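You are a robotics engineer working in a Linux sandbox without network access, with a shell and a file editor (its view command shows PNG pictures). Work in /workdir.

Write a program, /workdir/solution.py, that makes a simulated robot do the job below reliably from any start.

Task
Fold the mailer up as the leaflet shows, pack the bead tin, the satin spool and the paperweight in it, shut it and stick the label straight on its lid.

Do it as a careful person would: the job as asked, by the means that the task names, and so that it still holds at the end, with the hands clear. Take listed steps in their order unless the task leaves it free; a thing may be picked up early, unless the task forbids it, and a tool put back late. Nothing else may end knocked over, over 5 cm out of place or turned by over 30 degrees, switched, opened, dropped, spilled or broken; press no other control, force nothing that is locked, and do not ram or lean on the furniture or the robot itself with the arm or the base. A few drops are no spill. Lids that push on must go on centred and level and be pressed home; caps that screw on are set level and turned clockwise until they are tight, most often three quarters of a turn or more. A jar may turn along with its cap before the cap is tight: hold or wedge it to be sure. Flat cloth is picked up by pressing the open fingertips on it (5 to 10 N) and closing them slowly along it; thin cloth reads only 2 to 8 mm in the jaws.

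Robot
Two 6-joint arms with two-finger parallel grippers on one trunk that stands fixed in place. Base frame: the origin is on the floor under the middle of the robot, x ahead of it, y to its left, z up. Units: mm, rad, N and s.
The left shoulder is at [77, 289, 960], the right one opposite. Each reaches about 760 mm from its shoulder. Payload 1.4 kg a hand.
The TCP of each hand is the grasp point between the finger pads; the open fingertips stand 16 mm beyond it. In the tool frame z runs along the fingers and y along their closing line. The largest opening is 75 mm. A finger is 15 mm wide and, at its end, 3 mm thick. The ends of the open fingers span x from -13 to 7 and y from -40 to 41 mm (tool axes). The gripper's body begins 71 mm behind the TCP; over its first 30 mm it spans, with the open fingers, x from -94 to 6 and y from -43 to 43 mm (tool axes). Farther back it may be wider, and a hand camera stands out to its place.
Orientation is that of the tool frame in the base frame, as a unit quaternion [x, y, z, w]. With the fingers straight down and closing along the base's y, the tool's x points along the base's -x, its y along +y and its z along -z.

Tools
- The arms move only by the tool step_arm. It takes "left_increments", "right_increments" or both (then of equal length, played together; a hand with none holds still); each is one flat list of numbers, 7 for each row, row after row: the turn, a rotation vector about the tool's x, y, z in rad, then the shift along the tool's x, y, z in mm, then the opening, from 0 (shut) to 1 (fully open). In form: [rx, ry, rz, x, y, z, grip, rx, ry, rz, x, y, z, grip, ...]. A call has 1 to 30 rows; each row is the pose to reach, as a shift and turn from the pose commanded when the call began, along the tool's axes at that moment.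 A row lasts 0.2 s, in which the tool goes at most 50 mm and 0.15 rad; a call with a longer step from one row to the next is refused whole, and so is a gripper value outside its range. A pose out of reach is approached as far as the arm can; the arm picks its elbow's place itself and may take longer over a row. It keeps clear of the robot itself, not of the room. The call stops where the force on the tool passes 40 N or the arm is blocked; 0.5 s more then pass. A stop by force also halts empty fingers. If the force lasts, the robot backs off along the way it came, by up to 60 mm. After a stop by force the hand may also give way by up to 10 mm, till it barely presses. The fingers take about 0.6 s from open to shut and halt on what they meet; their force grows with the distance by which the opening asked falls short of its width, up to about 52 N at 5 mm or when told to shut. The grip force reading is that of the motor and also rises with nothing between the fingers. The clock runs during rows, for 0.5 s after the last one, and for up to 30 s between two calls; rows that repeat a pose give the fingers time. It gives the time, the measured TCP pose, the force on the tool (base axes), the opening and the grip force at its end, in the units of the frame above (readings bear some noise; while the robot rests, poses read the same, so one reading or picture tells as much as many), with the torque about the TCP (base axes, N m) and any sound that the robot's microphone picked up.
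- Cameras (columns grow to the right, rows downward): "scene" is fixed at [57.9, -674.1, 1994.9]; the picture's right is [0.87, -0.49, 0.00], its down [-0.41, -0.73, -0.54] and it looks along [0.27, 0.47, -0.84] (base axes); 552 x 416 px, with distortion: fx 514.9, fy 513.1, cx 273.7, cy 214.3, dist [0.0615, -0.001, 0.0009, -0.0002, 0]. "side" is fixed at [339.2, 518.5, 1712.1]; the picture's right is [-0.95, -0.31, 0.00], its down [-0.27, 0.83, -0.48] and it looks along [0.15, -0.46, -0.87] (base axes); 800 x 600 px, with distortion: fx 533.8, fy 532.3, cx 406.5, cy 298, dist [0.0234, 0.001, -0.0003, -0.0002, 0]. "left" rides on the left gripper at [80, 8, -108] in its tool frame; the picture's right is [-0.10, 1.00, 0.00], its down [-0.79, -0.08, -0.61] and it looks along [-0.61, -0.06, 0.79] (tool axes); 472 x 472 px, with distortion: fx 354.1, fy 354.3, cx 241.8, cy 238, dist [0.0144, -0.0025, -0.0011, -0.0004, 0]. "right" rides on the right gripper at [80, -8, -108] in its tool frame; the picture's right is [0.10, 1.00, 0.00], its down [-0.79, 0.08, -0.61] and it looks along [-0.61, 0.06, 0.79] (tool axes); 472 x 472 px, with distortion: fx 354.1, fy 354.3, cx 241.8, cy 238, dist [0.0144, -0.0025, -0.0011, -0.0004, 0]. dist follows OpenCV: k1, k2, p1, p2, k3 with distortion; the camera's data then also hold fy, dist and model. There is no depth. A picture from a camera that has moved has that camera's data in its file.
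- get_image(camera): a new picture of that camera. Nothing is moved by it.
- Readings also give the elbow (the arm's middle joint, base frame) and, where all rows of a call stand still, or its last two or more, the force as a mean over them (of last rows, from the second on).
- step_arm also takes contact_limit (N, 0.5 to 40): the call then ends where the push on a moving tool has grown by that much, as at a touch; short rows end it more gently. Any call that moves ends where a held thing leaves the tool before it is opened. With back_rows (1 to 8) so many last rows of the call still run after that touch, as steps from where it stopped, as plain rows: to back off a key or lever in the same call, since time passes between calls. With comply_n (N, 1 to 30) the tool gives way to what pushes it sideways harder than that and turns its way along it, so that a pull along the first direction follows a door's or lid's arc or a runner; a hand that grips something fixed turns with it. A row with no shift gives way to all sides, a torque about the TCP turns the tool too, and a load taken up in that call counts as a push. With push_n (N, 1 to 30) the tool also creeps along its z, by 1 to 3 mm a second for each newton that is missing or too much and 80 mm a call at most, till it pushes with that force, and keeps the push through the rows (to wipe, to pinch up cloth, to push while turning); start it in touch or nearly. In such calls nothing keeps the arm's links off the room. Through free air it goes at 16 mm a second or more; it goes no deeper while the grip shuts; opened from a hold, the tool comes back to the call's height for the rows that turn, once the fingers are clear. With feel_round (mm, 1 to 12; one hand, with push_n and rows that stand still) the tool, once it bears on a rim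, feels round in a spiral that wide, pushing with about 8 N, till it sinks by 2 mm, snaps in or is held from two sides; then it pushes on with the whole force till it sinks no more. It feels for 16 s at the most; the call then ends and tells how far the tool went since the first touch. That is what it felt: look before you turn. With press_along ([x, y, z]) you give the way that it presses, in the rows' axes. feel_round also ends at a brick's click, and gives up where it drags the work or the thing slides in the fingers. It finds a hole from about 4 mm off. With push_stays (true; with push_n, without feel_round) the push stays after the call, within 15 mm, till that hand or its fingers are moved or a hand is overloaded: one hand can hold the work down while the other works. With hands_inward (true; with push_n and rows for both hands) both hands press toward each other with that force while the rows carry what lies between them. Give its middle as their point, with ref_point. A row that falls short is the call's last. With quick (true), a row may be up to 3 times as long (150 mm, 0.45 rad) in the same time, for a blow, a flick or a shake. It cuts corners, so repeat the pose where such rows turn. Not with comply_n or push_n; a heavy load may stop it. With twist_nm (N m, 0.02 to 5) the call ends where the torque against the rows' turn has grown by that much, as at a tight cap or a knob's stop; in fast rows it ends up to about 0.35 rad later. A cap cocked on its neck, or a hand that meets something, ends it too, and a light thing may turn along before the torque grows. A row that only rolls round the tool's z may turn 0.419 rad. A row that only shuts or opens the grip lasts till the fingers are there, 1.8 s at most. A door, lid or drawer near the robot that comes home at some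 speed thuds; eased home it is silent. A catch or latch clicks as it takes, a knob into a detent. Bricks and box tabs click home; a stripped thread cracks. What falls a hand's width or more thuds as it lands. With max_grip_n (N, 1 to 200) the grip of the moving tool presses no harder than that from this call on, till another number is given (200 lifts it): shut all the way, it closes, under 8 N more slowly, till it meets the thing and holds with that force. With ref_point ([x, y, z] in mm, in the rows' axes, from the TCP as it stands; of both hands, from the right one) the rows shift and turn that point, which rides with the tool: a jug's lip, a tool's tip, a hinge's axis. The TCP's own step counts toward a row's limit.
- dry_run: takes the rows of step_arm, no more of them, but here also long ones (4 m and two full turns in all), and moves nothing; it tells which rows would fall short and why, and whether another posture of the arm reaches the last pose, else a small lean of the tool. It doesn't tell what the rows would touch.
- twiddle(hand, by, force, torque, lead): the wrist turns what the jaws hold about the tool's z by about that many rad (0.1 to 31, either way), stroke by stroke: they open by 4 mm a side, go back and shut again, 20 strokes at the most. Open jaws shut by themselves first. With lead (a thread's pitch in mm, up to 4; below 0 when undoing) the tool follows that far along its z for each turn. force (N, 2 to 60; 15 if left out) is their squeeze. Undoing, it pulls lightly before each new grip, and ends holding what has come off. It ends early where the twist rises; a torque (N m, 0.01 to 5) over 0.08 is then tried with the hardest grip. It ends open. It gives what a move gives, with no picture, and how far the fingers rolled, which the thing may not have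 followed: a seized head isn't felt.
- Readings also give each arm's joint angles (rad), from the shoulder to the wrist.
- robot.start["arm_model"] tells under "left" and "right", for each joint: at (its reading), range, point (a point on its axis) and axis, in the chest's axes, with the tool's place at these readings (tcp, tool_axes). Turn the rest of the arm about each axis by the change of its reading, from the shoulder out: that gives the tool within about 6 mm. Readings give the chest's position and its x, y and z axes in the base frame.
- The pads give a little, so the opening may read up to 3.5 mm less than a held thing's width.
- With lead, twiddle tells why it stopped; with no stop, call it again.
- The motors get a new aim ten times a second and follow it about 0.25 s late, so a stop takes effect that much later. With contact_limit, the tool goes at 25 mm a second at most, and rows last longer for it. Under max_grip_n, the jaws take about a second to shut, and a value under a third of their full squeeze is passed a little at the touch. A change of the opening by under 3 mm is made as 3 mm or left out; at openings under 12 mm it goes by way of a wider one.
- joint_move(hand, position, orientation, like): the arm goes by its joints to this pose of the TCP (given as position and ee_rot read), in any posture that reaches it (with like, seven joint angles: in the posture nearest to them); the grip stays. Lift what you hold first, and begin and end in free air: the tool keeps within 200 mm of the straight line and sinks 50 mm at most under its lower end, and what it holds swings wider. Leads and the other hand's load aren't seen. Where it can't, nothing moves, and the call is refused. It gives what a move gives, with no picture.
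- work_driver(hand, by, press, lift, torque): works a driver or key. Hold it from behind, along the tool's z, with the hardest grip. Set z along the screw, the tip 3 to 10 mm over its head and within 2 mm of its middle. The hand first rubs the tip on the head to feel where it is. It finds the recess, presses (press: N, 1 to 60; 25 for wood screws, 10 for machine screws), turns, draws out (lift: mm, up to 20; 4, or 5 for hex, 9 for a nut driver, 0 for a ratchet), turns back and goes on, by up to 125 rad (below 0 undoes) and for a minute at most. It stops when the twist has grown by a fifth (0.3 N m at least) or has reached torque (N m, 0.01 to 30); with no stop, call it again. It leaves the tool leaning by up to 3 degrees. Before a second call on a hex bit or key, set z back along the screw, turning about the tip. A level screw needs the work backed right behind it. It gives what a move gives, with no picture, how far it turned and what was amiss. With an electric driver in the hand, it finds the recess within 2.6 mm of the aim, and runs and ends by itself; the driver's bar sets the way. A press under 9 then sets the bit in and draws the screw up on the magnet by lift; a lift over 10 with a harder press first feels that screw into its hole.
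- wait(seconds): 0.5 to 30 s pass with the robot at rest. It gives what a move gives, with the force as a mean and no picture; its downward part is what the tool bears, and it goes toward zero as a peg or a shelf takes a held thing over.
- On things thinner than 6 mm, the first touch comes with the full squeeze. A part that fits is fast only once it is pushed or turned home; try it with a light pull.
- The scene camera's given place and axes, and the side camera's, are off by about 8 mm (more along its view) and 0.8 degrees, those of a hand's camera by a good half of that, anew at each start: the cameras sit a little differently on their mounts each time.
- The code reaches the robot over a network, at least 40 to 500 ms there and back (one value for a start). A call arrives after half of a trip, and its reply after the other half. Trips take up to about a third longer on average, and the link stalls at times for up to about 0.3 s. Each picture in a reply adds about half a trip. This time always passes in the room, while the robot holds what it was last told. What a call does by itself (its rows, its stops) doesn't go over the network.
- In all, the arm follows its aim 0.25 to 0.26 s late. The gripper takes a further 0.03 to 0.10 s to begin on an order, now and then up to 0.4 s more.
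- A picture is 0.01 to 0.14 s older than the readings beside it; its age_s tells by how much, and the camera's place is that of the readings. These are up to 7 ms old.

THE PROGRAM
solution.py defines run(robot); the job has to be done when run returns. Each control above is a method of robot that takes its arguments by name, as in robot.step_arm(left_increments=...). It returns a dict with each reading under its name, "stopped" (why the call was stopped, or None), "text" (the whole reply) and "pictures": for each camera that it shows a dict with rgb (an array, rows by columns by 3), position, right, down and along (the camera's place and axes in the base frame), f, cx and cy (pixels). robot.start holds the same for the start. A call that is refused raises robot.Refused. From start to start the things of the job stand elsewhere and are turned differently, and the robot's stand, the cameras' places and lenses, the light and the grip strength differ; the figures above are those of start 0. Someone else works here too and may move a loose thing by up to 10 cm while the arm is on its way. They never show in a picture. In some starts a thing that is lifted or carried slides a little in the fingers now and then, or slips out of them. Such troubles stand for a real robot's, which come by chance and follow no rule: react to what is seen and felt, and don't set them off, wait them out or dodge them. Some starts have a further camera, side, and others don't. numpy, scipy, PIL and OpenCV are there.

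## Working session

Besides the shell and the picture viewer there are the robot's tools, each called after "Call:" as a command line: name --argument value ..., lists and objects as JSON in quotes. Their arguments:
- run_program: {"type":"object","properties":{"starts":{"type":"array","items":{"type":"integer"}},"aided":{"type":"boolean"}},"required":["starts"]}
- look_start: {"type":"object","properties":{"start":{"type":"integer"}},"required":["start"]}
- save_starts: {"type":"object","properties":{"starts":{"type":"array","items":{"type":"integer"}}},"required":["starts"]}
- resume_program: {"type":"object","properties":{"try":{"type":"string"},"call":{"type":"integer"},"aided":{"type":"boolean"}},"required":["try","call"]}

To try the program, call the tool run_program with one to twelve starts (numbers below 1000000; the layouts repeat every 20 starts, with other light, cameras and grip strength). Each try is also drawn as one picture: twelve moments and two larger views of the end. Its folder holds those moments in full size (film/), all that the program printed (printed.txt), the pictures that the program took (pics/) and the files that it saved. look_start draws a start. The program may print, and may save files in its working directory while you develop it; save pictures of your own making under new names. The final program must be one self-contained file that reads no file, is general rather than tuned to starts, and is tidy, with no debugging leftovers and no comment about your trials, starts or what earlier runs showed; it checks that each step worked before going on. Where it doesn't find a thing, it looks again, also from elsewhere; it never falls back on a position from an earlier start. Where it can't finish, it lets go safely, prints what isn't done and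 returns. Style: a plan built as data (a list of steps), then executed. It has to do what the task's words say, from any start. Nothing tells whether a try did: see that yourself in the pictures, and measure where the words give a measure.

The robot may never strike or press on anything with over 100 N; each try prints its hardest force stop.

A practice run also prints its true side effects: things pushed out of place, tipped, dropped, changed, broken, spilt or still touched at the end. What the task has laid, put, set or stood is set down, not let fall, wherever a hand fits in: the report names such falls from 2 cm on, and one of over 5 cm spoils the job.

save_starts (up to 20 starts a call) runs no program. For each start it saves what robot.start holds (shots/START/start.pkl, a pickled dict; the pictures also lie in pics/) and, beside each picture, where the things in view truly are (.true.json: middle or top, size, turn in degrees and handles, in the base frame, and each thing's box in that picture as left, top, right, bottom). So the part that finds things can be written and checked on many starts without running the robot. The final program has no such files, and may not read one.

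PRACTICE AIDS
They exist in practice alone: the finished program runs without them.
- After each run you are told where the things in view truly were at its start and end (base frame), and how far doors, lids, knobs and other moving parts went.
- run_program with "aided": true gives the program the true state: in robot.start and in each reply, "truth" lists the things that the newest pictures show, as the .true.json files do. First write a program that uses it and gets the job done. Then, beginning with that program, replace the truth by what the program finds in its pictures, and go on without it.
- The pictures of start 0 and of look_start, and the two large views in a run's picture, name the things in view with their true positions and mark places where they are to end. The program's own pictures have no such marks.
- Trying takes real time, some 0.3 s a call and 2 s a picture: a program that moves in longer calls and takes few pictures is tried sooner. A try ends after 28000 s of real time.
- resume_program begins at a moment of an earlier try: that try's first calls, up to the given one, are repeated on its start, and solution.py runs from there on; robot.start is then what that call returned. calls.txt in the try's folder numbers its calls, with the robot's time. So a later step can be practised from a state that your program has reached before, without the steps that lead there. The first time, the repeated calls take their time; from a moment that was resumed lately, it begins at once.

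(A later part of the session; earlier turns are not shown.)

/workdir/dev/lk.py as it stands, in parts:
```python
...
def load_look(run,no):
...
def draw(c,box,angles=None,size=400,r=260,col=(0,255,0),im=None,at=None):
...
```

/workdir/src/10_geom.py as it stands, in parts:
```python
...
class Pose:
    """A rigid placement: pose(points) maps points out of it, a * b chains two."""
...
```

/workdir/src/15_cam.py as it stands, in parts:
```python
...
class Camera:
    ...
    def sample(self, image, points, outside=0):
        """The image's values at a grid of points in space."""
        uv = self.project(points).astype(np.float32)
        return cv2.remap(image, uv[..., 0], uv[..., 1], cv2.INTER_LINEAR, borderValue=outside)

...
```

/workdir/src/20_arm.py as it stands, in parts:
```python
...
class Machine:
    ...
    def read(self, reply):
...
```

```bash
cd /workdir; head -c 29000 src/60_fold.py
```

```text
    # ------------------------------------------------------------ ways to fold

    def follow(self, arm, keys, step=4.0):
        """Play a stroke; the other hand, if it pins the mailer, braces against it."""
        rows = {arm: arm.line(*[stop for key in keys for stop in (key.opening, key.press, key.pose)], step=step)}
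        if self.down:
            holder = self.other(arm)
            rows[holder], pose = [], holder.goal
            for q, _, wrench in rows[arm]:
                brace = self.bracing(pose, self.down, Key(Pose(arm.true_chain(q)[0]), 0, Press(wrench[:3])))
                rows[holder].append((holder.aim, holder.grip, brace.wrench(pose)))
        try:
            self.play(rows)
        except Slipped:
            self.follow(arm, keys[-1:] * 3)

    def pin(self, arm, key, down):
        """Hold the mailer down with the fingertips."""
        self.travel(arm, key.backed(45).pose, key.opening)
        self.move(arm, key.backed(8).pose, step=10)
        if key.pinch:
            self.move(arm, key.pose, key.pose, 0.0, *[key.pose] * 4, step=4)
        self.move(arm, key.pose, Press(-down * Z), key.pose, key.pose, step=3)
        self.holder, self.down = arm.name, down

    def unpin(self, arm, key):
        if key.pinch:
            self.move(arm, Press(), arm.goal, arm.goal, key.opening, *[arm.goal] * 3)
        self.move(arm, Press(), arm.goal, arm.goal.shifted(6 * Z), arm.goal.shifted(-45 * arm.goal.R[:, 2]), step=8)
        self.holder, self.down = None, 0

    def catch_key(self, name, along, length, R, angle, out=0.0, up=0.0, squeeze=0.0, down=0.0, lift=0.0):
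        """The outer fingertip of the open hand against a panel's far edge. R is given in the crease's frame."""
        crease, opening = self.crease(name, along), 24.0
        corner = vec(-6 * np.sign(R[2, 0]) * min(1, 7 * abs(R[2, 0])), opening / 2 * np.sign(R[0, 1]), 0)
        radial = vec(cosd(angle), 0, sind(angle))
        edge = length * radial + vec(out, 0, up - CARD / 2 + 2.7 * abs(R[2, 1]))
        force = lift * np.cross(radial, Y) - squeeze * radial - down * Z
        return Key(crease * Pose(edge - R @ corner, R), opening, Press(crease.R @ force, corner), {name: angle})

    def touch_keys(self, name, spot, Rs, opening, finger, angles, moment=0.0, about=None):
        """For each of these turns of the hand, the Key with a fingertip (0: both) at a spot of a panel, where it touches
        the face or its rim, and presses so as to turn the crease named by about. A moment below 0 is one on the inner face."""
        poses = panel_poses(self.box, {**self.angles, **angles})
        panel, crease = poses[name], poses[PANELS[about or name][0]] * CREASES[about or name]
        way = np.copysign(1, moment)
        panel = panel * Pose((0, 0, CARD * (way < 0)), np.diag([1, 1, way]))
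        points, directions = np.hstack([finger_edges(opening, side) for side in ((finger,) if finger else (-1, 1))])
        face = COVER if name == "lid" and self.angles["tuck"] < 20 else PANELS[name][3]
        tip, outline, each = vec(0, opening / 2 * finger, 0), Slab(Pose(), face, -99, 99), np.arange(len(Rs))
        local = vec(*spot, 0) + (points - tip) @ Rs.swapaxes(1, 2) @ panel.R
        beyond = local[..., :2] @ outline.normals.T - outline.offsets
        heights = np.where(beyond.max(axis=2) <= 0, local[..., 2], -1000)
        first, near = heights.argmax(axis=1), heights > heights.max(axis=1, keepdims=True) - 0.3
        places, at = panel((*spot, 0)) - np.outer(heights[each, first], panel.R[:, 2]) - Rs @ tip, near @ points / near.sum(axis=1)[:, None]
        places[:, 2] = np.maximum(places[:, 2], TABLE - (Rs[:, 2] @ points.T).min(axis=1))
        rims = np.cross(Z, outline.normals[beyond[each, first].argmax(axis=1)] @ np.eye(2, 3)) @ panel.R.T
        across = unit(np.cross(rims, (Rs @ directions[first, :, None])[..., 0]))
        normals = np.where(points[first, 2:] < 0, across * np.sign(across @ panel.R[:, 2:]), panel.R[:, 2])
        levers = way * np.cross(places + (Rs @ at[..., None])[..., 0] - crease.p, crease.R[:, 1])
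        slants = np.degrees(np.arccos(np.clip((normals * unit(levers)).sum(axis=1), -1, 1)))
        ways = unit(normals + 0.22 * unit(levers))
        forces = ways * abs(moment) / np.maximum((ways * levers).sum(axis=1), 0.4 * np.linalg.norm(levers, axis=1))[:, None]
        return [Key(Pose(p, R), opening, Press(f, a), angles, slant) for p, R, f, a, slant in zip(places, Rs, forces, at, slants)]

    def best_turns(self, arm, stages, touching, finger, other_rows, depth):
        """From Keys for each stage of a stroke, choose one a stage: with room, square to the panel, and turning little."""
        totals, paths, last = None, None, None
        for keys in stages:
            keys = [key for key in keys if key.slant < 58 and key.press.at[2] > -depth and key.pose((0, 0, -85))[2] > TABLE + 25]
            rows, joints = self.key_rows(arm, keys) if keys else ([], np.zeros(0))
            fit = np.nonzero(joints > 0.08)[0]
            if not len(fit):
                return np.inf, None
            keys, rows = [keys[i] for i in fit], [rows[i] for i in fit]
            room = np.min([120 * joints[fit], *self.room(arm, rows, keys[0].angles, touching, other_rows, finger).values()], axis=0)
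            costs = np.maximum(0, 22 - room) ** 2 / 12 + [max(0, key.slant - 15) ** 2 / 90 + (key.press.at[2] / 12) ** 2 for key in keys]
            q = np.array([row[0] for row in rows])
            if paths is None:
                totals, paths = costs, [[key] for key in keys]
            else:
                change = (((q[:, None] - last)[..., 3:] / 0.3) ** 2).sum(axis=2)
                both = totals + change + 0.1 * change ** 2
                totals, paths = costs + both.min(axis=1), [paths[i] + [key] for i, key in zip(both.argmin(axis=1), keys)]
            last = q
        return totals.min() / len(stages), paths[totals.argmin()]

    def push_keys(self, arm, name, spot, about, peak, grip, bends, touching, other_rows):
        """A stroke that folds a crease up to the peak and lets it spring back: (cost, keys). Panels between bend under load."""
        start = self.angles[about]
        moment = strength(about) * (1 if peak > start else -0.4)

        def keys_at(Rs, a, load):
            angles = {about: a, **bends(a, load)}
            return self.touch_keys(name, spot, Rs, *grip, angles, float(load) * moment, about)

        radius = CREASES[about].inv()((*spot, 0))[0]
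        angles = self.to_and_fro(start, peak, max(7, np.degrees(10 / radius)))
        marks = np.linspace(min(angles)[0], max(angles)[0], 3 + int(abs(peak - start) / (20 if "back ear" in name else 28)))
        loads = np.interp(marks, *np.transpose(sorted(angles[:np.argmax([load for _, load in angles]) + 1])))
        cost, path = self.best_turns(arm, [keys_at(self.box.R @ HANDS, *state) for state in zip(marks, loads)], touching, grip[1], other_rows, 15 if "ear" in name else 32)
        if path is None:
            return cost, None
        joints = arm.posture([key.pose for key in path])[0].T
        keys = [keys_at(arm.true_chain(vec(*[np.interp(a, marks, q) for q in joints]))[1][None], a, load)[0] for a, load in angles]
        keys[[a for a, _ in angles].index(peak)].peak = True
        keys = [keys[0].backed(30), *keys, keys[-1].backed(30)]
        return cost + max(0, 8 - self.rate(arm, keys, touching)[0]) ** 2 / 12, keys

    def push(self, places, about, peak, pin_spots, grips=((0, 0),), bends=lambda a, load: {}, also=(), dwell=0, down=14.0):
        """Fold a crease by pushing at one of these (arm, panel, spot), while the other hand pins the mailer."""
        tried = [(*self.push_keys(arm, name, spot, about, peak, grip, bends, [name, *also], []), arm, name, spot, grip)
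                 for arm, name, spot in places for grip in grips]
        best = (np.inf,)
        for cost, keys, arm, name, spot, grip in sorted(tried, key=lambda t: t[0])[:6]:
            if cost + 2 < best[0]:
                holder = self.other(arm)
                score, pin = self.best_pin(holder, pin_spots, down, keys)
                if pin and score < 8:
                    cost, keys = self.push_keys(arm, name, spot, about, peak, grip, bends, [name, *also], self.key_rows(holder, [pin])[0])
                    score, pin = self.best_pin(holder, pin_spots, down, keys) if keys else (-np.inf, None)
                best = min(best, (cost + max(0, 16 - score) ** 2 / 20, arm, keys, pin, name, grip, score), key=lambda b: b[0])
        LOG('  push', about, round(peak), [round(t[0], 1) for t in tried], best[0], best[4:], best[0] < 99 and (best[1].name, self.rate(best[1], best[2], [best[4], *also]), 'slant', [round(k.slant) for k in best[2][2::3]]))
        return best[0], lambda: self.perform(*best[1:4], down, dwell)

    def stroke(self, options, touching, spots, down=14.0, at_peak=None):
        """Of these (arm, keys), play the one that leaves most room, while the other hand pins the mailer at one of the spots."""
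        rated = sorted(((*self.rate(arm, keys, touching), i) for i, (arm, keys) in enumerate(options)), key=lambda r: -min(r[0], 16) + 0.01 * r[2])
        best = (-np.inf,)
        for room, what, i in rated[:5]:
            if min(room, 16) > best[0] + 2 and room > -20:
                arm, keys = options[i]
                score, pin = self.best_pin(self.other(arm), spots, down, keys)
                best = max(best, (min(room, score, 16), i, pin, room, what), key=lambda b: b[0])
        LOG('  stroke', touching, best[:2], best[3:], [(round(r[0]), r[1], r[2]) for r in rated[:6]])
        return 16 - best[0], lambda: self.perform(*options[best[1]], best[2], down, at_peak=at_peak)

    def enter(self, arm, keys):
        """Begin a stroke. If it begins by catching an edge, do that till the edge stays on the fingertip. Tells which Key is next."""
        held = [i + 1 for i, key in enumerate(keys) if key.holds]
        for _ in range(5):
            self.travel(arm, keys[0].pose, keys[0].opening)
            if not held:
                return 1
            self.follow(arm, keys[1:held[0]]); show(self,'caught',arm)
            if np.linalg.norm(arm.pose.p - arm.goal.p) < 14:
                return held[0]
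            self.move(arm, arm.goal.shifted(20 * Z), Press(), arm.goal.shifted(25 * Z), step=8)
        raise Failed("the card's edge keeps slipping off the finger")

    def track(self, arm, keys):
        """Play a stroke a little at a time, waiting for the card, and aim off by what the fingertips miss. Tells how far off."""
        off, part = np.zeros(3), []
        for i, key in enumerate(keys):
            part.append(key)
            if len(part) < 2 and not (key.firm or key.peak):
                continue
            for _ in range(4):
                self.follow(arm, [step.aimed(off) for step in part]); (i // 2 % PARTS == 0 or key.peak or _) and show(self,str([round(v) for k,v in (key.angles or {}).items()][:2]),arm)
                miss, way = key.pose.p - arm.pose.p, unit(key.press.force)
                there, blocked = miss @ way < (2.5 if key.firm or key.peak else 6), (arm.felt - key.press.force) @ way > 9
                if blocked and not there and i > 0.7 * len(keys):
                    return off
                if not (blocked or there and key.peak):
                    off = off + 0.7 * miss
                    across = off - off @ way * way
                    off = np.clip(off @ way, -15, 40) * way + across / max(1, np.linalg.norm(across) / 14)
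                if there or blocked:
                    break
                part = [key, key]
            if miss @ way > 12 and not key.peak:
                raise Failed("the card does not give way")
            part = []
        return off

    def perform(self, arm, keys, pin, down, dwell=0, at_peak=None):
        """Pin the mailer, play a stroke with a pause at its peak, and take both hands away."""
        holder, top = self.other(arm), [key.peak for key in keys].index(True) + 1
        self.stirred |= set(keys[top - 1].angles)
        self.pin(holder, pin, down); show(self,'pin',holder)
        off = self.track(arm, keys[self.enter(arm, keys):top])
        if dwell:
            self.read(self.robot.wait(seconds=dwell))
        rest = [key.aimed(off * 0.5 ** (i + 1)) for i, key in enumerate(keys[top:])]
        if at_peak:
            at_peak(arm)
        self.follow(arm, rest, step=7); show(self,'off')
        self.angles.update({name: a if at_peak else max(self.angles[name], rest_after(a) + min(8, dwell / 2)) for name, a in keys[top - 1].angles.items()})
        self.leave(arm)
        self.unpin(holder, pin)
        self.leave(holder)

    def to_and_fro(self, start, peak, short=8.0):
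        """Angles up from a little short of where a crease rests and back to short of where it will, with the share of its full load."""
        if peak < start:
            out = [(a, np.clip((a - start) / (peak - start), 0, 1)) for a in np.linspace(start + short, peak, 6)]
            return out + out[-2:0:-1]
        rest = max(start, rest_after(peak))
        up = np.linspace(start - short if start else 0, peak, 2 + int((peak - start) / 11))
        back = np.linspace(peak, rest - short, 3 + int((peak - rest) / 14))[1:]
        return [(a, np.clip((a - start) / max(10, peak_for(start) - start), 0, 1)) for a in up] + [(a, max(0, (a - rest) / (peak - rest))) for a in back]

    def lift_keys(self, name, along, length, R, peak):
        """Catch a flat panel's far edge with a fingertip, lift it till it takes a set, and let it down again."""
        key, lift = partial(self.catch_key, name, along, length, R), strength(name) / length
        keys = [key(0, 5, 30), key(0, 5, 5), key(0, 5), key(0, 5, 0, 0, 4), key(0, 0, 0, 11, 4), key(0, 0, 0, 11, 4)]
        for a in np.arange(0, peak + 1, 7):
            keys.append(key(a, 0, 0, np.interp(a, (0, 7, 30, 60), (9, 8, 5.5, 2.5)), 0, lift * min(1, a / 14)))
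            keys[-1].holds, keys[-1].peak = a == 21, a == peak
        rest = rest_after(peak)
        return keys + [key(a, 0, 0, 2) for a in np.linspace(peak, rest, 4)[1:]] + [key(rest), key(rest, 7)]

    def around(self, keys, away):
        """A stroke with its way in from above and its way out."""
        return [keys[0].shifted(away + 30 * Z), keys[0].shifted(away), *keys, keys[-1].shifted(away), keys[-1].shifted(away + 30 * Z)]

    def astride(self, name, spot, R, angles, opening=0.0, force=(0, 0, 0)):
        """The Key with the pads either side of a panel's spot. R is given in the flat blank's frame."""
        panel = panel_poses(self.box, {**self.angles, **angles})[name]
        return Key(panel * Pose(vec(*spot, CARD / 2) - R @ PAD, R), opening, Press(panel.R @ force, PAD), angles)

    def ear_keys(self, ear, tilt):
        """Catch a flat ear's edge so that it takes a set, get the outer finger under it, and lift it to a tilt."""
        (x, y), crease, start, keys = np.sign(PANELS[ear][1]), self.crease(ear), self.angles[ear], []
        if start < 10:
            start, keys = 8, self.lift_keys(ear, 11 * x * y, 50.4, turn(Y, 10) @ hand(-90 * y), 28)
            keys[10].peak = False
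        for t in np.linspace(0, 1, 6):
            a, R = start - 8 + t * (tilt + 8 - start), turn(Y, 10 + t * (80 - tilt)) @ hand(-90 * y)
            spot = CREASES[ear]((47 - 12 * t, (11 - 18 * t) * x * y, 0))[:2]
            keys += self.touch_keys(ear, spot, (crease.R @ R)[None], 24, np.sign(R[0, 1]), {ear: a}, min(1, 2 * t) * strength(ear))
            if len(keys) == 1:
                keys = self.around(keys, 4 * crease.R[:, 0])[:3]
        return keys

    def scoop_keys(self, ear, tilt, roll, peak):
        """Slide the outer finger in under a lifted back ear, and lift the back wall with it."""
        y, axis, low = np.sign(PANELS[ear][1][1]), self.crease("back wall"), self.angles["back wall"]
        keys = self.ear_keys(ear, tilt) if low < 8 else []
        R = self.crease(ear).R @ turn(Y, 90 - tilt) @ hand(-90 * y)
        place, corner = self.box((98, y * (EAR_Y + 4), 2.7 * cosd(tilt))), vec(0, -12 * np.sign(R[2, 1]), 0)
        keys += [Key(Pose(place - R @ corner, R), 24, Press(-push * y * self.box.R[:, 1], corner), {ear: tilt}) for push in (2, 4)]
        for a, load in self.to_and_fro(0, peak)[1:]:
            raised, rolled = hinge(axis.p, -axis.R[:, 1], a), turn(-axis.R[:, 1], roll * a) @ R
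            force = load * strength("back wall") / 40 * raised.R @ self.box.R @ vec(0, -0.8 * y, 1)
            keys.append(Key(Pose(raised(place) - rolled @ corner, rolled), 24, Press(force, corner), {"back wall": a, ear: tilt}))
            keys[-1].peak = a == peak
        return keys + [keys[-1].backed(50)]

    def handle_keys(self, ear, tilt, spins, peak):
        """Pinch a lifted front ear, raise the front wall by it, and leave the ear flat again."""
        y, low, keys, gone = np.sign(PANELS[ear][1][1]), self.angles["front wall"], self.ear_keys(ear, tilt), 0

        def pinch(a, e, spin, load=0.0, opening=0.0):
            R = CREASES[ear].R @ turn(Y, 90) @ hand(-90 * y) @ turn(Y, -spin)
            force = turn(X, -y * e) @ Z * load * strength("front wall") / 41
            return self.astride(ear, (-95, y * 112), R, {"front wall": a, ear: e}, opening, force)

        near = pinch(low, tilt, spins[0], opening=14)
        keys += [near.shifted(near.pose.R[:, 1] * 5 * np.sign(near.pose.R[2, 1]))] + [pinch(low, tilt, spins[0])] * 4
        for a, load in self.to_and_fro(low, peak, -4)[1:]:
            gone = max(gone, (a - low) / (peak - low))
            keys.append(pinch(a, tilt - (tilt + 12) * gone ** 1.5, np.interp(gone, (0, 1), spins), load))
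            keys[-1].peak = a == peak
        free = pinch(a, 0, spins[1], opening=20)
        return keys + [pinch(a, 0, spins[1]), free, free, free.backed(45)]

    def start_wall(self, end):
        """Raise a flat wall part way by one of its ears."""
        ears, x = [f"{arm.name} {end} ear" for arm in self.arms], 1 if end == "back" else -1
        if end == "back":
            strokes = [partial(self.scoop_keys, tilt=tilt, roll=roll, peak=76) for tilt in (38, 32, 45) for roll in (0.6, 0.52, 0.45)]
        else:
            strokes = [partial(self.handle_keys, tilt=tilt, spins=spins, peak=100) for tilt in (48, 58) for spins in product((20, 0), (45, 60, 75, 30))]
        return self.stroke([(arm, stroke(ear)) for stroke in strokes for arm, ear in zip(self.arms, ears)], ears + [end + " wall"],
                           [(x * u, v) for u in (35, 22, 10, -10) for v in (-70, -45, -20, 0, 20, 45, 70)], 16)

    def flap_spots(self):
        return [(x, s * y) for x in (-15, 15) for y in (40, 130, 160, 185) for s in (-1, 1)]

    def wall_stroke(self, end):
        """How far to fold a wall and how long to hold it there. Folded ears would meet the floor beyond the upright."""
        return ({"front": 97, "back": 93}[end], 0) if max(self.angles[f"{side} {end} ear"] for side in SIDES) > 45 else ({"front": 152, "back": 170}[end], 13)

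    def raise_front(self):
        (peak, dwell), places = self.wall_stroke("front"), [(arm, "front wall", (-101, y)) for arm in self.arms for y in (-28, 28)]
        return self.push(places, "front wall", peak, self.flap_spots(), ((24, 1), (24, -1)), dwell=dwell, down=20)

    def lift_back(self):
        """Push at the tuck flap, as long as the lid hangs over the back wall."""
        places = [(arm, "lid", (x, arm.side * 55)) for arm in self.arms for x in (238, 250)]
        return self.push(places, "back wall", 122, self.flap_spots(), bends=lambda a, load: {"lid": self.angles["lid"] + 8 * load}, also=["tuck"])

    def raise_back(self):
        """Push at the lid's root. The lid comes to lie on the front wall, which bends it back."""
        def bends(a, load):
            root, front = HALF_X + WALL * cosd(a), self.angles["front wall"]
            over = np.degrees(np.arctan2(WALL * (sind(front) - sind(a)) + 3, -HALF_X - WALL * cosd(front) - root)) % 360
            return {"lid": min(self.angles["lid"], over - a) if a > 120 else self.angles["lid"]}

        peak, dwell = self.wall_stroke("back")
        places = [(arm, "lid", (x, arm.side * y)) for arm in self.arms for x, y in ((130, 62), (142, 62), (130, 40))]
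        return self.push(places, "back wall", peak, self.flap_spots(), bends=bends, also=["left lid wing", "right lid wing"], dwell=dwell, down=18)

    def fold_ear(self, ear, peak=150):
        """Push at the ear's foot, where that does not tip its wall."""
        (x, y), dwell = np.sign(PANELS[ear][1]), 0 if peak < 150 else 4 if self.angles[ear] < 60 else 25
        return self.push([(arm, ear, (x * 67, y * 127)) for arm in self.arms], ear, peak, self.flap_spots(), dwell=dwell, down=12)

    def flap_angles(self, side, outer, rolled):
        return {side + " outer wall": outer, side + " wall top": rolled / 2, side + " inner wall": rolled / 2}

    def start_side(self, side):
        """Catch a side flap's far edge and crease its inner wall."""
        s, inner = 1 if side == "left" else -1, side + " inner wall"
        strokes = [self.lift_keys(inner, along, 61.4, turn(Y, 10) @ hand(-90 * s), 77) for along in (0, -12, 12)]
        return self.stroke([(getattr(self, side), keys + [keys[-1].backed(45)]) for keys in strokes], [inner], self.flap_spots(), 16)

    def roll_keys(self, side, x, pitch):
        """Push a side flap up and over with the inner finger, and bring it down towards the outer one. A flap that has been
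        rolled before and has sprung up again is stood upright by the outer finger."""
        def turned(lean, a):
            return crease.R @ turn(Y, lean) @ hand(-90 * s) @ turn(Y, np.interp(a, (5, 70), (0, -pitch)))

        s, inner, outer = SIDES[side], side + " inner wall", side + " outer wall"
        low, bent, crease = self.angles[outer], self.rolled(side), self.crease(outer)
        again, finger, keys = bent > 75, -np.sign((crease.R.T @ turned(0, 0))[0, 1]), []
        if again:
            for a in np.linspace(low - 7, 91, 3 + int((91 - low) / 9)):
                R, load = turned(np.interp(a, (45, 91), (40, 24)), 91), max(a - low, 1) / (91 - low)
                keys += self.touch_keys(outer, (x, s * 136), R[None], 72, -finger, self.flap_angles(side, a, bent), load * strength(outer))
            states, reaches = [(91, b, b > bent) for b in np.arange(172, bent - 14, -8)[::-1]], ((195, 236, 263), (196, 208, 194))
        else:
            states = [(low, bent - 10, 0), (low, bent, 0), (low, bent + 10, 0.5)] + [(a, bent + 22, 1) for a in np.linspace(low + 2, 91, 3 + int((91 - low) / 9))]
            states, reaches = states + [(91, b, 1) for b in np.arange(172, bent + 26, -8)[::-1]], ((40, 70, 140, 185, 215, 270), (207, 198, 198, 207, 207, 192))
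        for a, b, load in states:
            lean = np.interp(a + b, (45, 120, 195, 245), (34, 20, 18, 0))
            R, spot = turned(lean, a), (np.interp(a, (5, 70), (x / 2, x)), s * np.interp(a + b, *reaches))
            key, = self.touch_keys(inner, spot, R[None], 0, finger, self.flap_angles(side, a, b), load * strength(outer), outer if a < 91 else inner)
            tip, reach = key.pose.p, (0.5 - crease.inv()(key.pose.p)[0]) / cosd(lean)
            key.opening = np.interp(a + b, (70, 140), (14, 60)) if a < 91 else min(72, reach + np.interp(b, (80, 100), (15, 0)))
            key.press.at[1] += key.opening / 2 * finger
            key.pose.p = tip - R @ vec(0, key.opening / 2 * finger, 0)
            if a == 91:
                key.press.force = key.press.force * Z - 2.3 * crease.R[:, 0]
            keys.append(key)
        keys[-1].peak = True
        free = Key(keys[-1].pose.shifted(3 * crease.R[:, 0]), 26, angles=keys[-1].angles)
        return [keys[0].backed(35), keys[0].backed(15)] + keys + [free, free.shifted(45 * Z - 25 * free.pose.R[:, 2])]

    def nibble(self, arm):
        """Pinch a rolled side till its tabs are over their slots, ease off, and rock it till they click in."""
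        clicks = self.clicks
        for _ in range(3):
            self.press_on(arm, 0.0, Press(), *[arm.goal] * 6, max_grip_n=200); show(self, 'pinch', arm)
            self.press_on(arm, 0.0, *[arm.goal] * 4, max_grip_n=4); LOG('  eased', arm.squeeze)
            if arm.squeeze < 13 and arm.opening < 11:
                break
            self.press_on(arm, 14.0, *[arm.goal] * 5, max_grip_n=200)
        for force, grip in ((0, 4), (4, 4), (4, 4), (7, 4), (7, 4), (11, 8), (14, 11)):
            if self.clicks < clicks + 2 and 6 < arm.opening < 11 and arm.pose.p[2] > TABLE + 12:
                at = Pose(arm.pose.p, arm.goal.R)
                self.press_on(arm, Press(-force * Z), *[at * hinge(PAD, Y, a) for a in (6, -6, 6, -6, 0)], swing=3, max_grip_n=grip); show(self, 'rock', arm)
        self.press_on(arm, Press(), *[Pose(arm.pose.p, arm.goal.R)] * 2)
        self.press_on(arm, max(14, arm.opening + 4), *[arm.goal] * 5, max_grip_n=200)
        if self.clicks > clicks:
            self.done.add(arm.name + " tabs")

    def side_stroke(self, side, strokes):
        self.done -= {side + " tabs", side + " seated"}
        return self.stroke([(getattr(self, side), strokes(side, x, pitch)) for x in (-18, -26, -10) for pitch in (20, 26, 32)],
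                           [f"{side} {name}" for name in ("inner wall", "wall top", "outer wall", "front ear", "back ear")], "front wall", 8, self.nibble)

    def roll_side(self, side):
        return self.side_stroke(side, self.roll_keys)

    def pinch_keys(self, side, x, pitch):
        """Come down astride a side that is rolled, but whose tabs are not in."""
        R = self.box.R @ turn(Z, 90 * SIDES[side]) @ hand(-90 * SIDES[side]) @ turn(Y, -pitch)
        key = Key(Pose(self.box((x, SIDES[side] * 84, 30)), R), 30, angles=self.flap_angles(side, 90, 180))
        keys = [key.backed(60), key.backed(40), key.backed(20), key, key.backed(0), key.backed(60)]
        key.peak = True
        return keys

    def pinch_side(self, side):
        return self.side_stroke(side, self.pinch_keys)

    def seat(self, side):
        """Press on a rolled side, so that its tabs go all the way into their slots."""
        def press():
            at = self.reach(arm, key); show(self, 'seat', arm)
            self.move(arm, *[stop for force in (6, 12, 18, 18) for stop in (Press(-force * Z), *[at.pose] * 5)]); show(self, 'seated', arm)
            self.unpin(arm, at); show(self, 'off')
            self.leave(arm)
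            self.done.add(side + " seated")

        keys = [(arm, Key(self.box * Pose((x, SIDES[side] * 82, WALL + CARD + 1), hand(yaw) @ turn(X, lean)), 0), abs(lean) / 5 + abs(x) / 10)
                for arm in self.arms for x in (0, -15, -28) for yaw in (-90, -70, 70, 90) for lean in (-12, 0, 12)]
        cost, arm, key = self.best_key(keys, [f"{side} {name}" for name in ("wall top", "inner wall", "outer wall", "front ear", "back ear")])
        return cost, press
```

```bash
cd /workdir; tail -c +29001 src/60_fold.py; cat src/34_find.py
```

```text
# ---------------------------------------------------------------- finding things

BOARD, ITEM, FEEDER = 9.0, 18.0, 75.0       # heights
ROUND = [(cosd(a), sind(a)) for a in range(0, 360, 15)]
ITEMS = {"satin spool": 25 * np.array(ROUND), "bead tin": 24 * np.array(ROUND), "paperweight": 24 * np.array([(1, 1), (1, -1), (-1, -1), (-1, 1)])}
LABEL = np.array([(45, 30), (45, -30), (-45, -30), (-45, 30)])
# How like each thing a pixel is, from -1 to 1 once clipped, by how much redder, bluer and lighter it is than the table.
LOOKS = {"mailer": lambda red, blue, light: (red + blue - 0.26) / 0.12,
         "table": lambda red, blue, light: (light + 0.5) / 0.2,
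         "leaflet": lambda red, blue, light: np.minimum(blue - 0.1, 0.1 - red) / 0.06,
         "feeder": lambda red, blue, light: np.minimum(-light - 0.7, blue) / 0.2,
         "label": lambda red, blue, light: np.minimum((light + 0.45) / 0.2, (blue - 0.1) / 0.05),
         "bead tin": lambda red, blue, light: (-red - 0.42) / 0.2,
         "satin spool": lambda red, blue, light: (-blue - 0.36) / 0.2,
         "paperweight": lambda red, blue, light: (blue - 0.54) / 0.15}


def likeness(camera, name):
    return np.clip(LOOKS[name](*camera.tint.transpose(2, 0, 1)), -1, 1)


def hide_robot(camera, arms):
    """Mark where the arms stand in a picture."""
    camera.free = np.ones_like(camera.lit)
    for arm in arms:
        pose = arm.pose
        body = [(x, y, z) for x in (-94, 8) for y in (-62, 62) for z in (-84, -100)]
        own = np.linalg.norm((pose * arm.true_mount()).p - camera.pose.p) < 30
        for part in [finger_edges(arm.opening, side)[0] for side in (-1, 1)] + [body] if own else []:
            hull = cv2.convexHull(np.int32(camera.project(pose(part))))
            cv2.fillPoly(camera.free, [hull], 0)
            cv2.polylines(camera.free, [hull], True, 0, 14)
        centres, radii = arm_balls(arm, [(arm.q, arm.grip)])
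        for centre, radius in zip(camera.pose.inv()(centres[0]), radii + 14) if not own else []:
            if centre[2] > 100:
                cv2.circle(camera.free, camera.pixels(centre).astype(int).tolist(), int(camera.focal[0] * radius / centre[2]), 0, -1)
    camera.free[[0, -1]] = camera.free[:, [0, -1]] = 0


def spot(cameras, name, z, outline, yaws, rim, allowed):
    """Slide an outline over a map of what the pictures show at a height: (how well it fits at best, its pose there)."""
    grid = level_grid(z)
    seen = np.array([camera.sample(camera.free, grid) for camera in cameras], np.float32)
    evidence = (seen * [camera.sample(likeness(camera, name), grid) for camera in cameras]).sum(axis=0) / (seen.sum(axis=0) + 0.3)
    half, best = int((np.linalg.norm(outline, axis=1).max() + rim) / CELL), (-np.inf,)
    for yaw in yaws:
        shape, corners = np.zeros((2 * half + 1,) * 2, np.float32), np.int32((outline @ turn(Z, yaw)[:2, :2].T / CELL + half)[:, ::-1].round())
        cv2.polylines(shape, [corners], False, -1, int(2 * rim / CELL))
        cv2.fillPoly(shape, [corners], 1)
        shape = np.where(shape > 0, 1 / np.sum(shape > 0), shape / np.sum(shape < 0)).astype(np.float32)
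        score = cv2.filter2D(evidence, -1, shape, borderType=cv2.BORDER_CONSTANT) / 2
        score[~allowed(grid)] = -1
        i, j = np.unravel_index(score.argmax(), score.shape)
        best = max(best, (score[i, j], *grid[i, j, :2], yaw))
    return best[0], flat(*best[1:], z)


def closed(outline):
    return np.vstack([outline, outline[:1]])


def fit_solid(camera, name, outline, height, pose):
    """Move an upright prism, given by its top, till its rim fits a picture: (the share of the rim that fits, its pose).
    Rounded edges may make it look smaller all round."""
    image, corners = likeness(camera, name), np.array([(x, y, z) for z in (0, -height) for x, y in outline])
    for reach in (16, 10, 6, 4):
        hull = corners[cv2.convexHull(np.float32(camera.project(pose(corners))), returnPoints=False)[:, 0]]
        sides = [(a, b) for a, b in zip(hull, np.roll(hull, -1, axis=0)) if np.linalg.norm(b - a) > 1]
        points, along = np.swapaxes([(a + (b - a) * t, unit(b - a)) for a, b in sides
                                     for t in np.linspace(0, 1, 3 + int(np.linalg.norm(b - a) / 4))[1:-1]], 0, 1)
        heights, pixels, normals = camera.steps(image, pose(points), along @ pose.R.T, (points + Z * height / 2) @ pose.R.T, reach)
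        fit = least_squares(lambda v: np.r_[((camera.project((pose * flat(*v[:3], 0))(points)) - pixels) * normals).sum(axis=1)[heights > 0.2] - v[3], v / 10],
                            np.zeros(4), loss="cauchy", f_scale=reach / 5)
        pose = pose * flat(*fit.x[:3], 0)
    return np.sum(np.abs(fit.fun[:-4]) < 2.5) / len(points), pose


def find_solid(camera, name, outline, height, near, yaws):
    """Where a picture shows a thing, within a hand's width of where it is thought to be."""
    rough = spot([camera], name, near.p[2], closed(outline), yaws, 12, lambda grid: np.linalg.norm(grid - near.p, axis=2) < 130)[1]
    share, pose = fit_solid(camera, name, outline, height, rough)
    LOG('  solid', name, round(share, 2), pose.p, round(pose.yaw, 1), solid_error(name, pose))
    if share < 0.4:
        raise Failed(f"the {name} is not to be seen where it should be")
    return pose
```

```bash
cd /workdir; cat src/15_cam.py; cat dev/ev.py | head -60; ls runs | tail -16; tail -3 /tmp/m0.out /tmp/m9.out
```

```text
# ---------------------------------------------------------------- cameras

CELL = 4.0                          # of maps of the table


def level_grid(z):
    return np.stack(np.meshgrid(60 + CELL * np.arange(215), -650 + CELL * np.arange(350), [z], indexing="ij"), -1)[:, :, 0]


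class Camera:
    """One picture with its lens and place."""

    def __init__(self, data):
        axes = np.array([data["right"], data["down"], data["along"]], float).T
        self.pose = Pose(data["position"], Rotation.from_matrix(axes).as_matrix())
        self.focal, self.centre = vec(data["f"], data.get("fy", data["f"])), vec(data["cx"], data["cy"])
        self.dist = np.array(data.get("dist", np.zeros(5)), float)
        self.rgb = np.ascontiguousarray(data["rgb"])
        logs = np.log(self.rgb.astype(np.float32) + 4)
        self.tint = np.dstack([logs[..., 0] - logs[..., 1], logs[..., 2] - logs[..., 1], logs[..., 1]])    # red, blue, light
        self.pink = self.tint[..., 0] + self.tint[..., 1]
        dark = cv2.morphologyEx((self.rgb.max(axis=2) < 70).astype(np.uint8), cv2.MORPH_OPEN, np.ones((5, 5)))
        self.lit = 1 - cv2.dilate(dark, np.ones((5, 5)))
        self.free = self.lit                # where the robot does not stand in the picture, as far as is known

    def at(self, pose):
        other = copy.copy(self)
        other.pose = pose
        return other

    def pixels(self, local):
        """Pixels of points given in the camera's own axes."""
        x, y = (local[..., i] / np.maximum(local[..., 2], 1.0) for i in (0, 1))
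        r2 = np.minimum(x * x + y * y, 3.0)
        k1, k2, p1, p2, _ = self.dist
        radial = 1 + k1 * r2 + k2 * r2 * r2
        return np.stack([x * radial + 2 * p1 * x * y + p2 * (r2 + 2 * x * x),
                         y * radial + 2 * p2 * x * y + p1 * (r2 + 2 * y * y)], axis=-1) * self.focal + self.centre

    def project(self, points):
        return self.pixels((np.asarray(points, float) - self.pose.p) @ self.pose.R)

    def on_level(self, pixels, z):
        """Where the pixels' rays meet a level plane."""
        K = np.array([[self.focal[0], 0, self.centre[0]], [0, self.focal[1], self.centre[1]], [0, 0, 1]])
        xy = cv2.undistortPoints(np.asarray(pixels, float).reshape(-1, 1, 2), K, self.dist).reshape(-1, 2)
        rays = np.c_[xy, np.ones(len(xy))] @ self.pose.R.T
        return self.pose.p + rays * (z - self.pose.p[2]) / rays[:, 2:]

    def sample(self, image, points, outside=0):
        """The image's values at a grid of points in space."""
        uv = self.project(points).astype(np.float32)
        return cv2.remap(image, uv[..., 0], uv[..., 1], cv2.INTER_LINEAR, borderValue=outside)

    def balance(self, wood):
        """Take tints from that of the bare table. Where the sun has clipped the red, the blue alone tells pink from wood."""
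        self.tint, self.pink = self.tint - wood, self.pink - wood[0] - wood[1]
        clipped = (self.rgb[..., 0] > 240) & (self.rgb[..., 1] < 248)
        self.pink[clipped] = np.maximum(self.pink, 1.7 * self.tint[..., 1])[clipped]

    def wood(self, y):
        """The tint of the bare table, from what the picture shows of it round a strip along x."""
        grid = level_grid(TABLE)[55:130, max(0, int(y) + 330) // 4:(int(y) + 970) // 4]
        tints = self.sample(self.tint, grid)[self.sample(self.free & self.lit, grid) > 0]
        if len(tints) < 400:
            return None
        pink, warm = tints[:, 0] + tints[:, 1], tints[:, 0] - tints[:, 1]
        coloured = warm > np.percentile(warm, 85) - 0.17
        return np.median(tints[coloured & (pink < np.percentile(pink[coloured], 15) + 0.2)], axis=0)

    def steps(self, image, points, along, outward, reach, shade=None):
        """Seek the step down in an image, or any step in a second one, across each projected edge point: (height, pixel, normal)."""
        uv = self.project(points)
        tangent = unit(self.project(points + 0.5 * along) - uv)
        normal = np.c_[-tangent[:, 1], tangent[:, 0]]
        normal *= np.sign(((self.project(points + outward) - uv) * normal).sum(axis=1))[:, None]
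        t = np.arange(-reach - 1.5, reach + 1.6, 0.5)
        grid = (uv[:, None] + t[:, None] * normal[:, None])[..., ::-1].transpose(2, 0, 1)
        value, hidden = map_coordinates(image, grid, order=1), map_coordinates(self.free, grid, order=0) == 0
        step = value[:, :-6] - value[:, 6:]
        if shade is not None:
            light = map_coordinates(shade, grid, order=1)
            step = (step + 0.6 * np.abs(light[:, :-6] - light[:, 6:])) * (value[:, :-6] > 0.2)
        step, t = np.where(hidden[:, :-6] | hidden[:, 6:], 0, step), t[3:-3]
        best = np.argmax(step * (1 - 0.3 * np.abs(t) / reach), axis=1)
        peak = step[np.arange(len(best)), best]
        weight = np.clip(step - 0.6 * peak[:, None], 0, None) * (np.abs(t - t[best, None]) < 3)
        offset = (weight * t).sum(axis=1) / (weight.sum(axis=1) + 1e-9)
        return peak, uv + offset[:, None] * normal, normal
# ev.py run [look...] : estimate against truth
exec(open('/workdir/dev/lk.py').read())
import time
def nm(n): return ''.join(SHORT.get(w, w) for w in n.split())
def evaluate(run,no,show=False):
    j,cams,D=load_look(run,no); prior=dict(j.angles); pb=j.box; t0=time.time()
    SEE(j,cams); box=Pose(*D['box']); d=box.inv()*j.box
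    T={pname(n):t for n,t in D['truth'].items() if 'now' in t}
    A=dict(j.angles); out=[]
    for s in SIDES:
        a,b=s+' wall top',s+' inner wall'
        if a in T and b in T: T[b]=dict(now=T[a]['now']+T[b]['now'],seen=min(T[a]['seen'],T[b]['seen'])); A[b]+=A[a]; prior[b]+=prior[a]
        T.pop(a,0)
    for n,t in T.items():
        e=A[n]-t['now']; fresh=t['seen']>=D['mark']
        if abs(e)>(2.5 if n in('front wall','back wall') else 4) and fresh or abs(e)>10: out.append(f"{nm(n)}{'' if fresh else '?'} {t['now']:.0f}>{A[n]:.0f}(p{prior[n]:.0f})")
    print(run[2:].replace('_start','.'),no,f"{d.p[0]:.1f} {d.p[1]:.1f} {d.yaw:.1f} t{D['truth']['mailer']['tilt']} {time.time()-t0:.0f}s",*out,flush=True)
    if show:
        ims=[draw(c,j.box,j.angles,at=box) for c in cams]; return np.hstack(ims+[ims[0]*0]*(4-len(ims)))
if __name__=='__main__':
    run=sys.argv[1]; nos=[int(a) for a in sys.argv[2:]]
    if nos: cv2.imwrite('/tmp/a.png',np.vstack([evaluate(run,n,True) for n in nos]))
    else:
        for f in sorted(glob.glob(rundir(run)+'/look_*.pkl')): evaluate(run,int(f[-6:-4]))
088_start26
089_start26
090_start26
091_start29
091_start30
091_start32
091_start33
091_start35
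091_start36
091_start37
091_start39
091_start40
091_start42
091_start45
091_start47
092_start39tail: option used in invalid context -- 3
```

```bash
cd /workdir; cat dev/lk.py; ls runs/091_start32/look_* | tail -3; ls runs/091_start42/look_* | tail -3; ls runs/091_start32/*.png | tail -20; tail -n 3 /tmp/m0.out; tail -n 3 /tmp/m9.out
```

```text
# look data: load(run,no) -> job with prior, cameras, truth
exec(open('/workdir/dev/off.py').read())
def load_look(run,no):
    d=rundir(run); D=pickle.load(open(f'{d}/look_{no:02d}.pkl','rb'))
    j=Job.__new__(Job); load_state(j,D['prior']); cams=[]
    calls=[int(l.split()[0]) for l in open(d+'/calls.txt') if 'get_image' in l]
    files=sorted((f for f in glob.glob(d+'/pics/*.png') if not os.path.basename(f).startswith('000_')),key=lambda f:int(os.path.basename(f).split('_')[0]))
    files=dict(zip(calls[::-1],files[::-1]))
    for name,n,p,R in D['cams']:
        assert name in files[n],(name,files[n]); c=pic(files[n]); c.pose=Pose(p,R); hide_robot(c,j.arms); c.name=name
        if j.woods.get(name) is None: c.free[:]=0
        else: c.balance(j.woods[name])
        cams.append(c)
    return j,cams,D
def crop(c,box,r=260,size=400):
    at=box((20,0,60)); u,v=c.project(at); k=size/2/(c.focal[0]*r/np.linalg.norm(c.pose.p-at))
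    return np.array([[k,0,size/2-k*u],[0,k,size/2-k*v]])
def draw(c,box,angles=None,size=400,r=260,col=(0,255,0),im=None,at=None):
    M=crop(c,at or box,r,size)
    if im is None: im=cv2.warpAffine(c.rgb,M,(size,size),flags=cv2.INTER_CUBIC)[...,::-1].copy()
    if angles:
        for n,P in panel_poses(box,angles).items():
            o=np.array(PANELS[n][3]); uv=c.project(P(np.c_[o,np.full(len(o),1.1)]))@M[:,:2].T+M[:,2]
            cv2.polylines(im,[np.int32(uv*16)],True,col,1,cv2.LINE_AA,4)
    return im
runs/091_start32/look_41.pkl
runs/091_start32/look_42.pkl
runs/091_start32/look_43.pkl
runs/091_start42/look_43.pkl
runs/091_start42/look_44.pkl
runs/091_start42/look_45.pkl
runs/091_start32/film.png
runs/091_start32/s929_at_side.png
runs/091_start32/s931_shut_side.png
runs/091_start32/s933_up_side.png
runs/091_start32/s936_over_side.png
runs/091_start32/s938_lay_right.png
runs/091_start32/s939_lay_scene.png
runs/091_start32/s940_lay_side.png
runs/091_start32/s944_pin_side.png
runs/091_start32/s946_out_side.png
runs/091_start32/s968_end_side.png
```

```bash
cd /workdir; export OMP_NUM_THREADS=1 OPENBLAS_NUM_THREADS=1; cat > /tmp/lab.py <<'E'
exec(open('/workdir/dev/lk.py').read())
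rows=[]
for run,nos in (('091_start32',(41,43)),('091_start42',(43,45))):
  for no in nos:
    j,cams,D=load_look(run,no); box=Pose(*D['box'])
    for c in cams:
        a=np.median(c.sample(c.tint,box(np.stack(np.meshgrid(np.arange(-35,36,5.),np.arange(-22,23,5.),[65.]),-1)[:,:,0])).reshape(-1,3),axis=0)
        b=np.median(c.sample(c.tint,box(np.stack(np.meshgrid(np.arange(-35,36,5.),np.r_[-70:-45:5.,45:70:5.],[65.]),-1)[:,:,0])).reshape(-1,3),axis=0)
        print(run,no,c.name,'label',a.round(2).tolist(),'lid',b.round(2).tolist())
    rows.append(np.hstack([draw(c,box,size=300,r=130) for c in cams]+[np.zeros((300,300,3),np.uint8)]*(4-len(cams))))
cv2.imwrite('/tmp/a.png',np.vstack(rows))
E
python3 /tmp/lab.py
```

```text
091_start32 41 left label [0.20999999344348907, 0.25999999046325684, -0.14000000059604645] lid [0.20000000298023224, 0.25999999046325684, -0.12999999523162842]
091_start32 41 right label [0.20999999344348907, 0.25, -0.05000000074505806] lid [0.20999999344348907, 0.25, -0.05000000074505806]
091_start32 41 scene label [0.20999999344348907, 0.25, -0.09000000357627869] lid [0.20000000298023224, 0.25, -0.07999999821186066]
091_start32 41 side label [0.20000000298023224, 0.2800000011920929, -0.05000000074505806] lid [0.1899999976158142, 0.27000001072883606, -0.03999999910593033]
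091_start32 43 left label [-0.12999999523162842, 0.1899999976158142, 0.3499999940395355] lid [0.20000000298023224, 0.25999999046325684, -0.11999999731779099]
091_start32 43 right label [-0.12999999523162842, 0.18000000715255737, 0.38999998569488525] lid [0.20999999344348907, 0.25, -0.11999999731779099]
091_start32 43 scene label [-0.12999999523162842, 0.18000000715255737, 0.36000001430511475] lid [0.20000000298023224, 0.25, -0.07999999821186066]
091_start32 43 side label [-0.14000000059604645, 0.20999999344348907, 0.44999998807907104] lid [0.1899999976158142, 0.27000001072883606, -0.03999999910593033]
091_start42 43 left label [0.23000000417232513, 0.2800000011920929, -0.23000000417232513] lid [0.2199999988079071, 0.2800000011920929, -0.2199999988079071]
091_start42 43 right label [0.23000000417232513, 0.27000001072883606, -0.05999999865889549] lid [0.23000000417232513, 0.27000001072883606, -0.05000000074505806]
091_start42 43 scene label [0.23000000417232513, 0.28999999165534973, -0.17000000178813934] lid [0.20999999344348907, 0.2800000011920929, -0.15000000596046448]
091_start42 43 side label [0.2199999988079071, 0.28999999165534973, -0.18000000715255737] lid [0.2199999988079071, 0.28999999165534973, -0.17000000178813934]
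091_start42 45 left label [-0.11999999731779099, 0.20000000298023224, 0.23000000417232513] lid [0.23000000417232513, 0.2800000011920929, -0.2800000011920929]
091_start42 45 right label [-0.11999999731779099, 0.20000000298023224, 0.5] lid [0.23000000417232513, 0.27000001072883606, -0.03999999910593033]
091_start42 45 scene label [-0.11999999731779099, 0.20999999344348907, 0.30000001192092896] lid [0.20999999344348907, 0.2800000011920929, -0.15000000596046448]
091_start42 45 side label [-0.12999999523162842, 0.20999999344348907, 0.3499999940395355] lid [0.2199999988079071, 0.28999999165534973, -0.17000000178813934]
```

View /tmp/a.png

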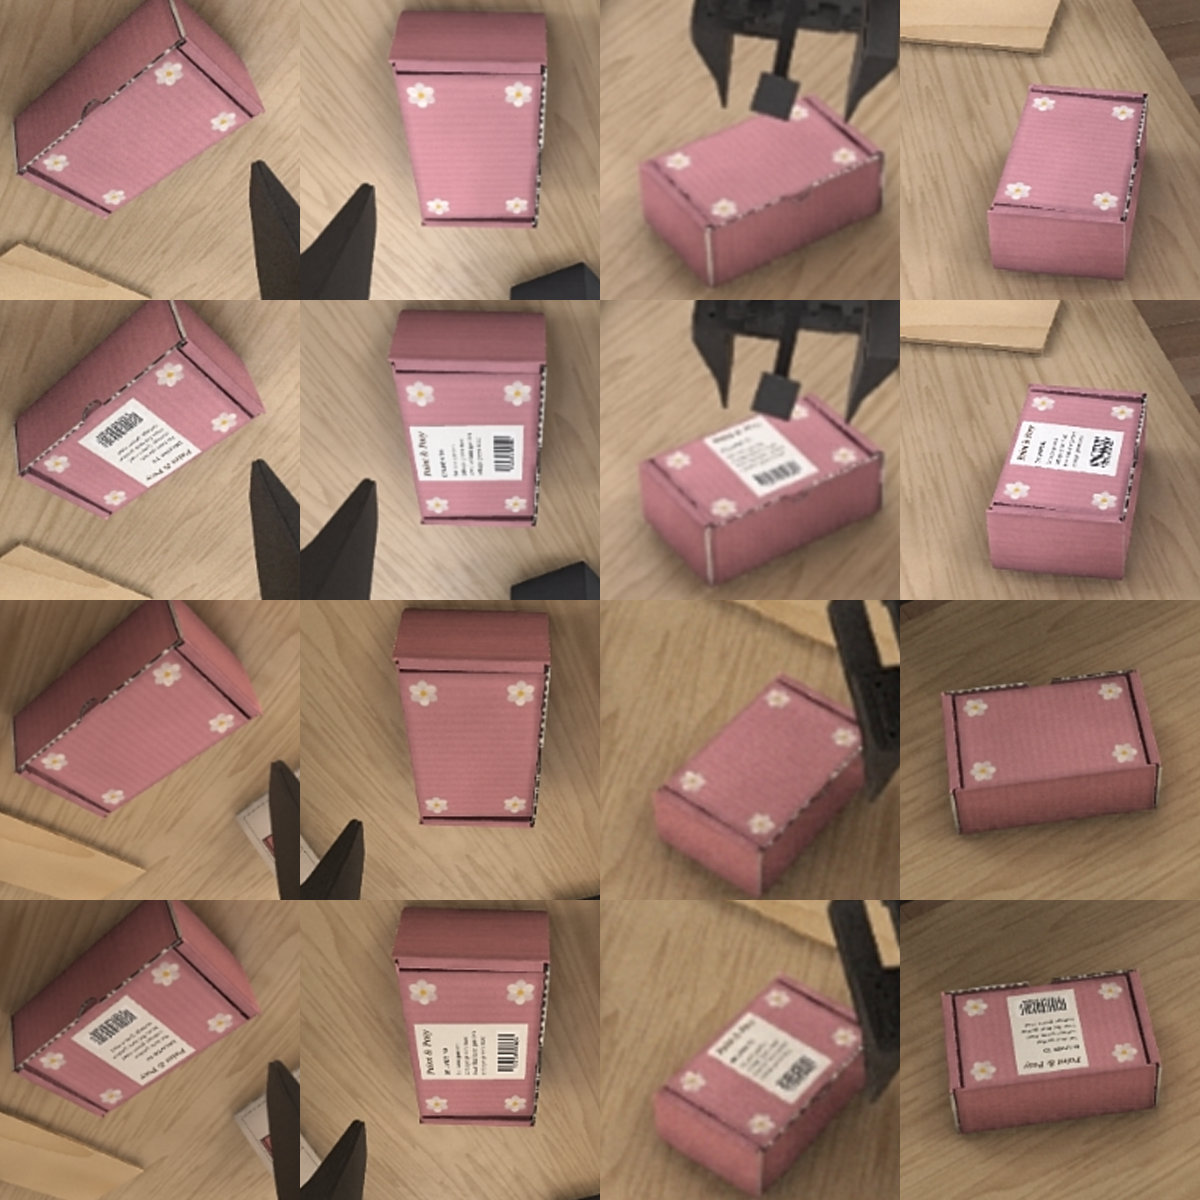

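```bash
cd /workdir; grep -n "label" runs/091_start32/log.txt | cut -c1-330 | tail -20; ls runs/091_start32 | grep -v -e '^look' -e '^ck_' ; tail -n 3 /tmp/m0.out; tail -n 3 /tmp/m9.out
```

```text
12:  solid label 1.0 [379.2 417.1 815. ] 8.9 ('err', array([3.2, 0.9]), np.float64(-0.1))
419:  items [('bead tin', array([ 223. , -242.2,   18. ]), 65.0, 0), ('satin spool', array([ 311.6, -249. ,   18. ]), 65.0, 0), ('paperweight', array([-2. , 30.7, 12. ]), 153.0, 0), ('label', array([-148.4,  311.9,   75. ]), -80.0, 0)]
438:  items [('bead tin', array([ 223.9, -241.5,   18. ]), 65.0, 0), ('satin spool', array([ -3.2, -36.4,  12. ]), 67.0, 0), ('paperweight', array([-2.5, 30.3, 12. ]), 153.0, 0), ('label', array([-150.2,  310.8,   75. ]), -80.0, 0)]
457:  items [('bead tin', array([-2.1, 33.1, 30. ]), 65.0, 0), ('satin spool', array([ -2.5, -35.7,  12. ]), 67.0, 0), ('paperweight', array([-2.1, 30.9, 12. ]), 153.0, 0), ('label', array([-151.4,  310.6,   75. ]), -80.0, 0)]
540:## lay the label on the lid 0 call 921
544:  solid label 0.97 [379.1 417.  815. ] 8.9 ('err', array([3. , 0.8]), np.float64(-0.1))
547:  label at {'centre': [375.0, 423.0, 815.0], 'size': [60.0, 90.0, 0.0], 'yaw': -80.0, 'tilt': 0, 'foot_top_z': [814.0, 816.0]} in box [-142.9  279.    75. ] 34.1
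549:  label shut {'centre': [387.0, 429.0, 825.0], 'size': [60.0, 90.0, 0.0], 'yaw': -79.0, 'tilt': 0, 'foot_top_z': [815.0, 835.0]} in box [-134.4  289.4   85. ] 35.1
552:  label up {'centre': [394.0, 427.0, 883.0], 'size': [60.0, 90.0, 0.0], 'yaw': -79.0, 'tilt': 47, 'foot_top_z': [851.0, 916.0]} in box [-127.2  290.4  143. ] 35.1
554:  label over {'centre': [403.0, 100.0, 845.0], 'size': [60.0, 90.0, 0.0], 'yaw': -113.0, 'tilt': 47, 'foot_top_z': [812.0, 878.0]} in box [ 14.8  -4.3 105. ] 1.1
556:  label lay {'centre': [398.0, 103.0, 813.0], 'size': [60.0, 90.0, 0.0], 'yaw': -114.0, 'tilt': 3, 'foot_top_z': [803.0, 823.0]} in box [ 9.  -3.6 73. ] 0.1
559:  label pin {'centre': [398.0, 103.0, 813.0], 'size': [60.0, 90.0, 0.0], 'yaw': -114.0, 'tilt': 3, 'foot_top_z': [803.0, 823.0]} in box [ 9.  -3.6 73. ] 0.1
561:  label out {'centre': [395.0, 105.0, 805.0], 'size': [60.0, 90.0, 0.0], 'yaw': -114.0, 'tilt': 3, 'foot_top_z': [803.0, 806.0]} in box [ 5.4 -3.  65. ] 0.1
565:## press the label on 0 call 954
571:  label end {'centre': [395.0, 105.0, 804.0], 'size': [60.0, 90.0, 0.0], 'yaw': -114.0, 'tilt': 3, 'foot_top_z': [802.0, 806.0]} in box [ 4.5 -1.9 64. ] 0.3
calls.txt
film
film.png
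log.txt
pics
printed.txt
s929_at_side.png
s931_shut_side.png
s933_up_side.png
s936_over_side.png
s938_lay_right.png
s939_lay_scene.png
s940_lay_side.png
s944_pin_side.png
s946_out_side.png
s968_end_side.png
solution.py
```

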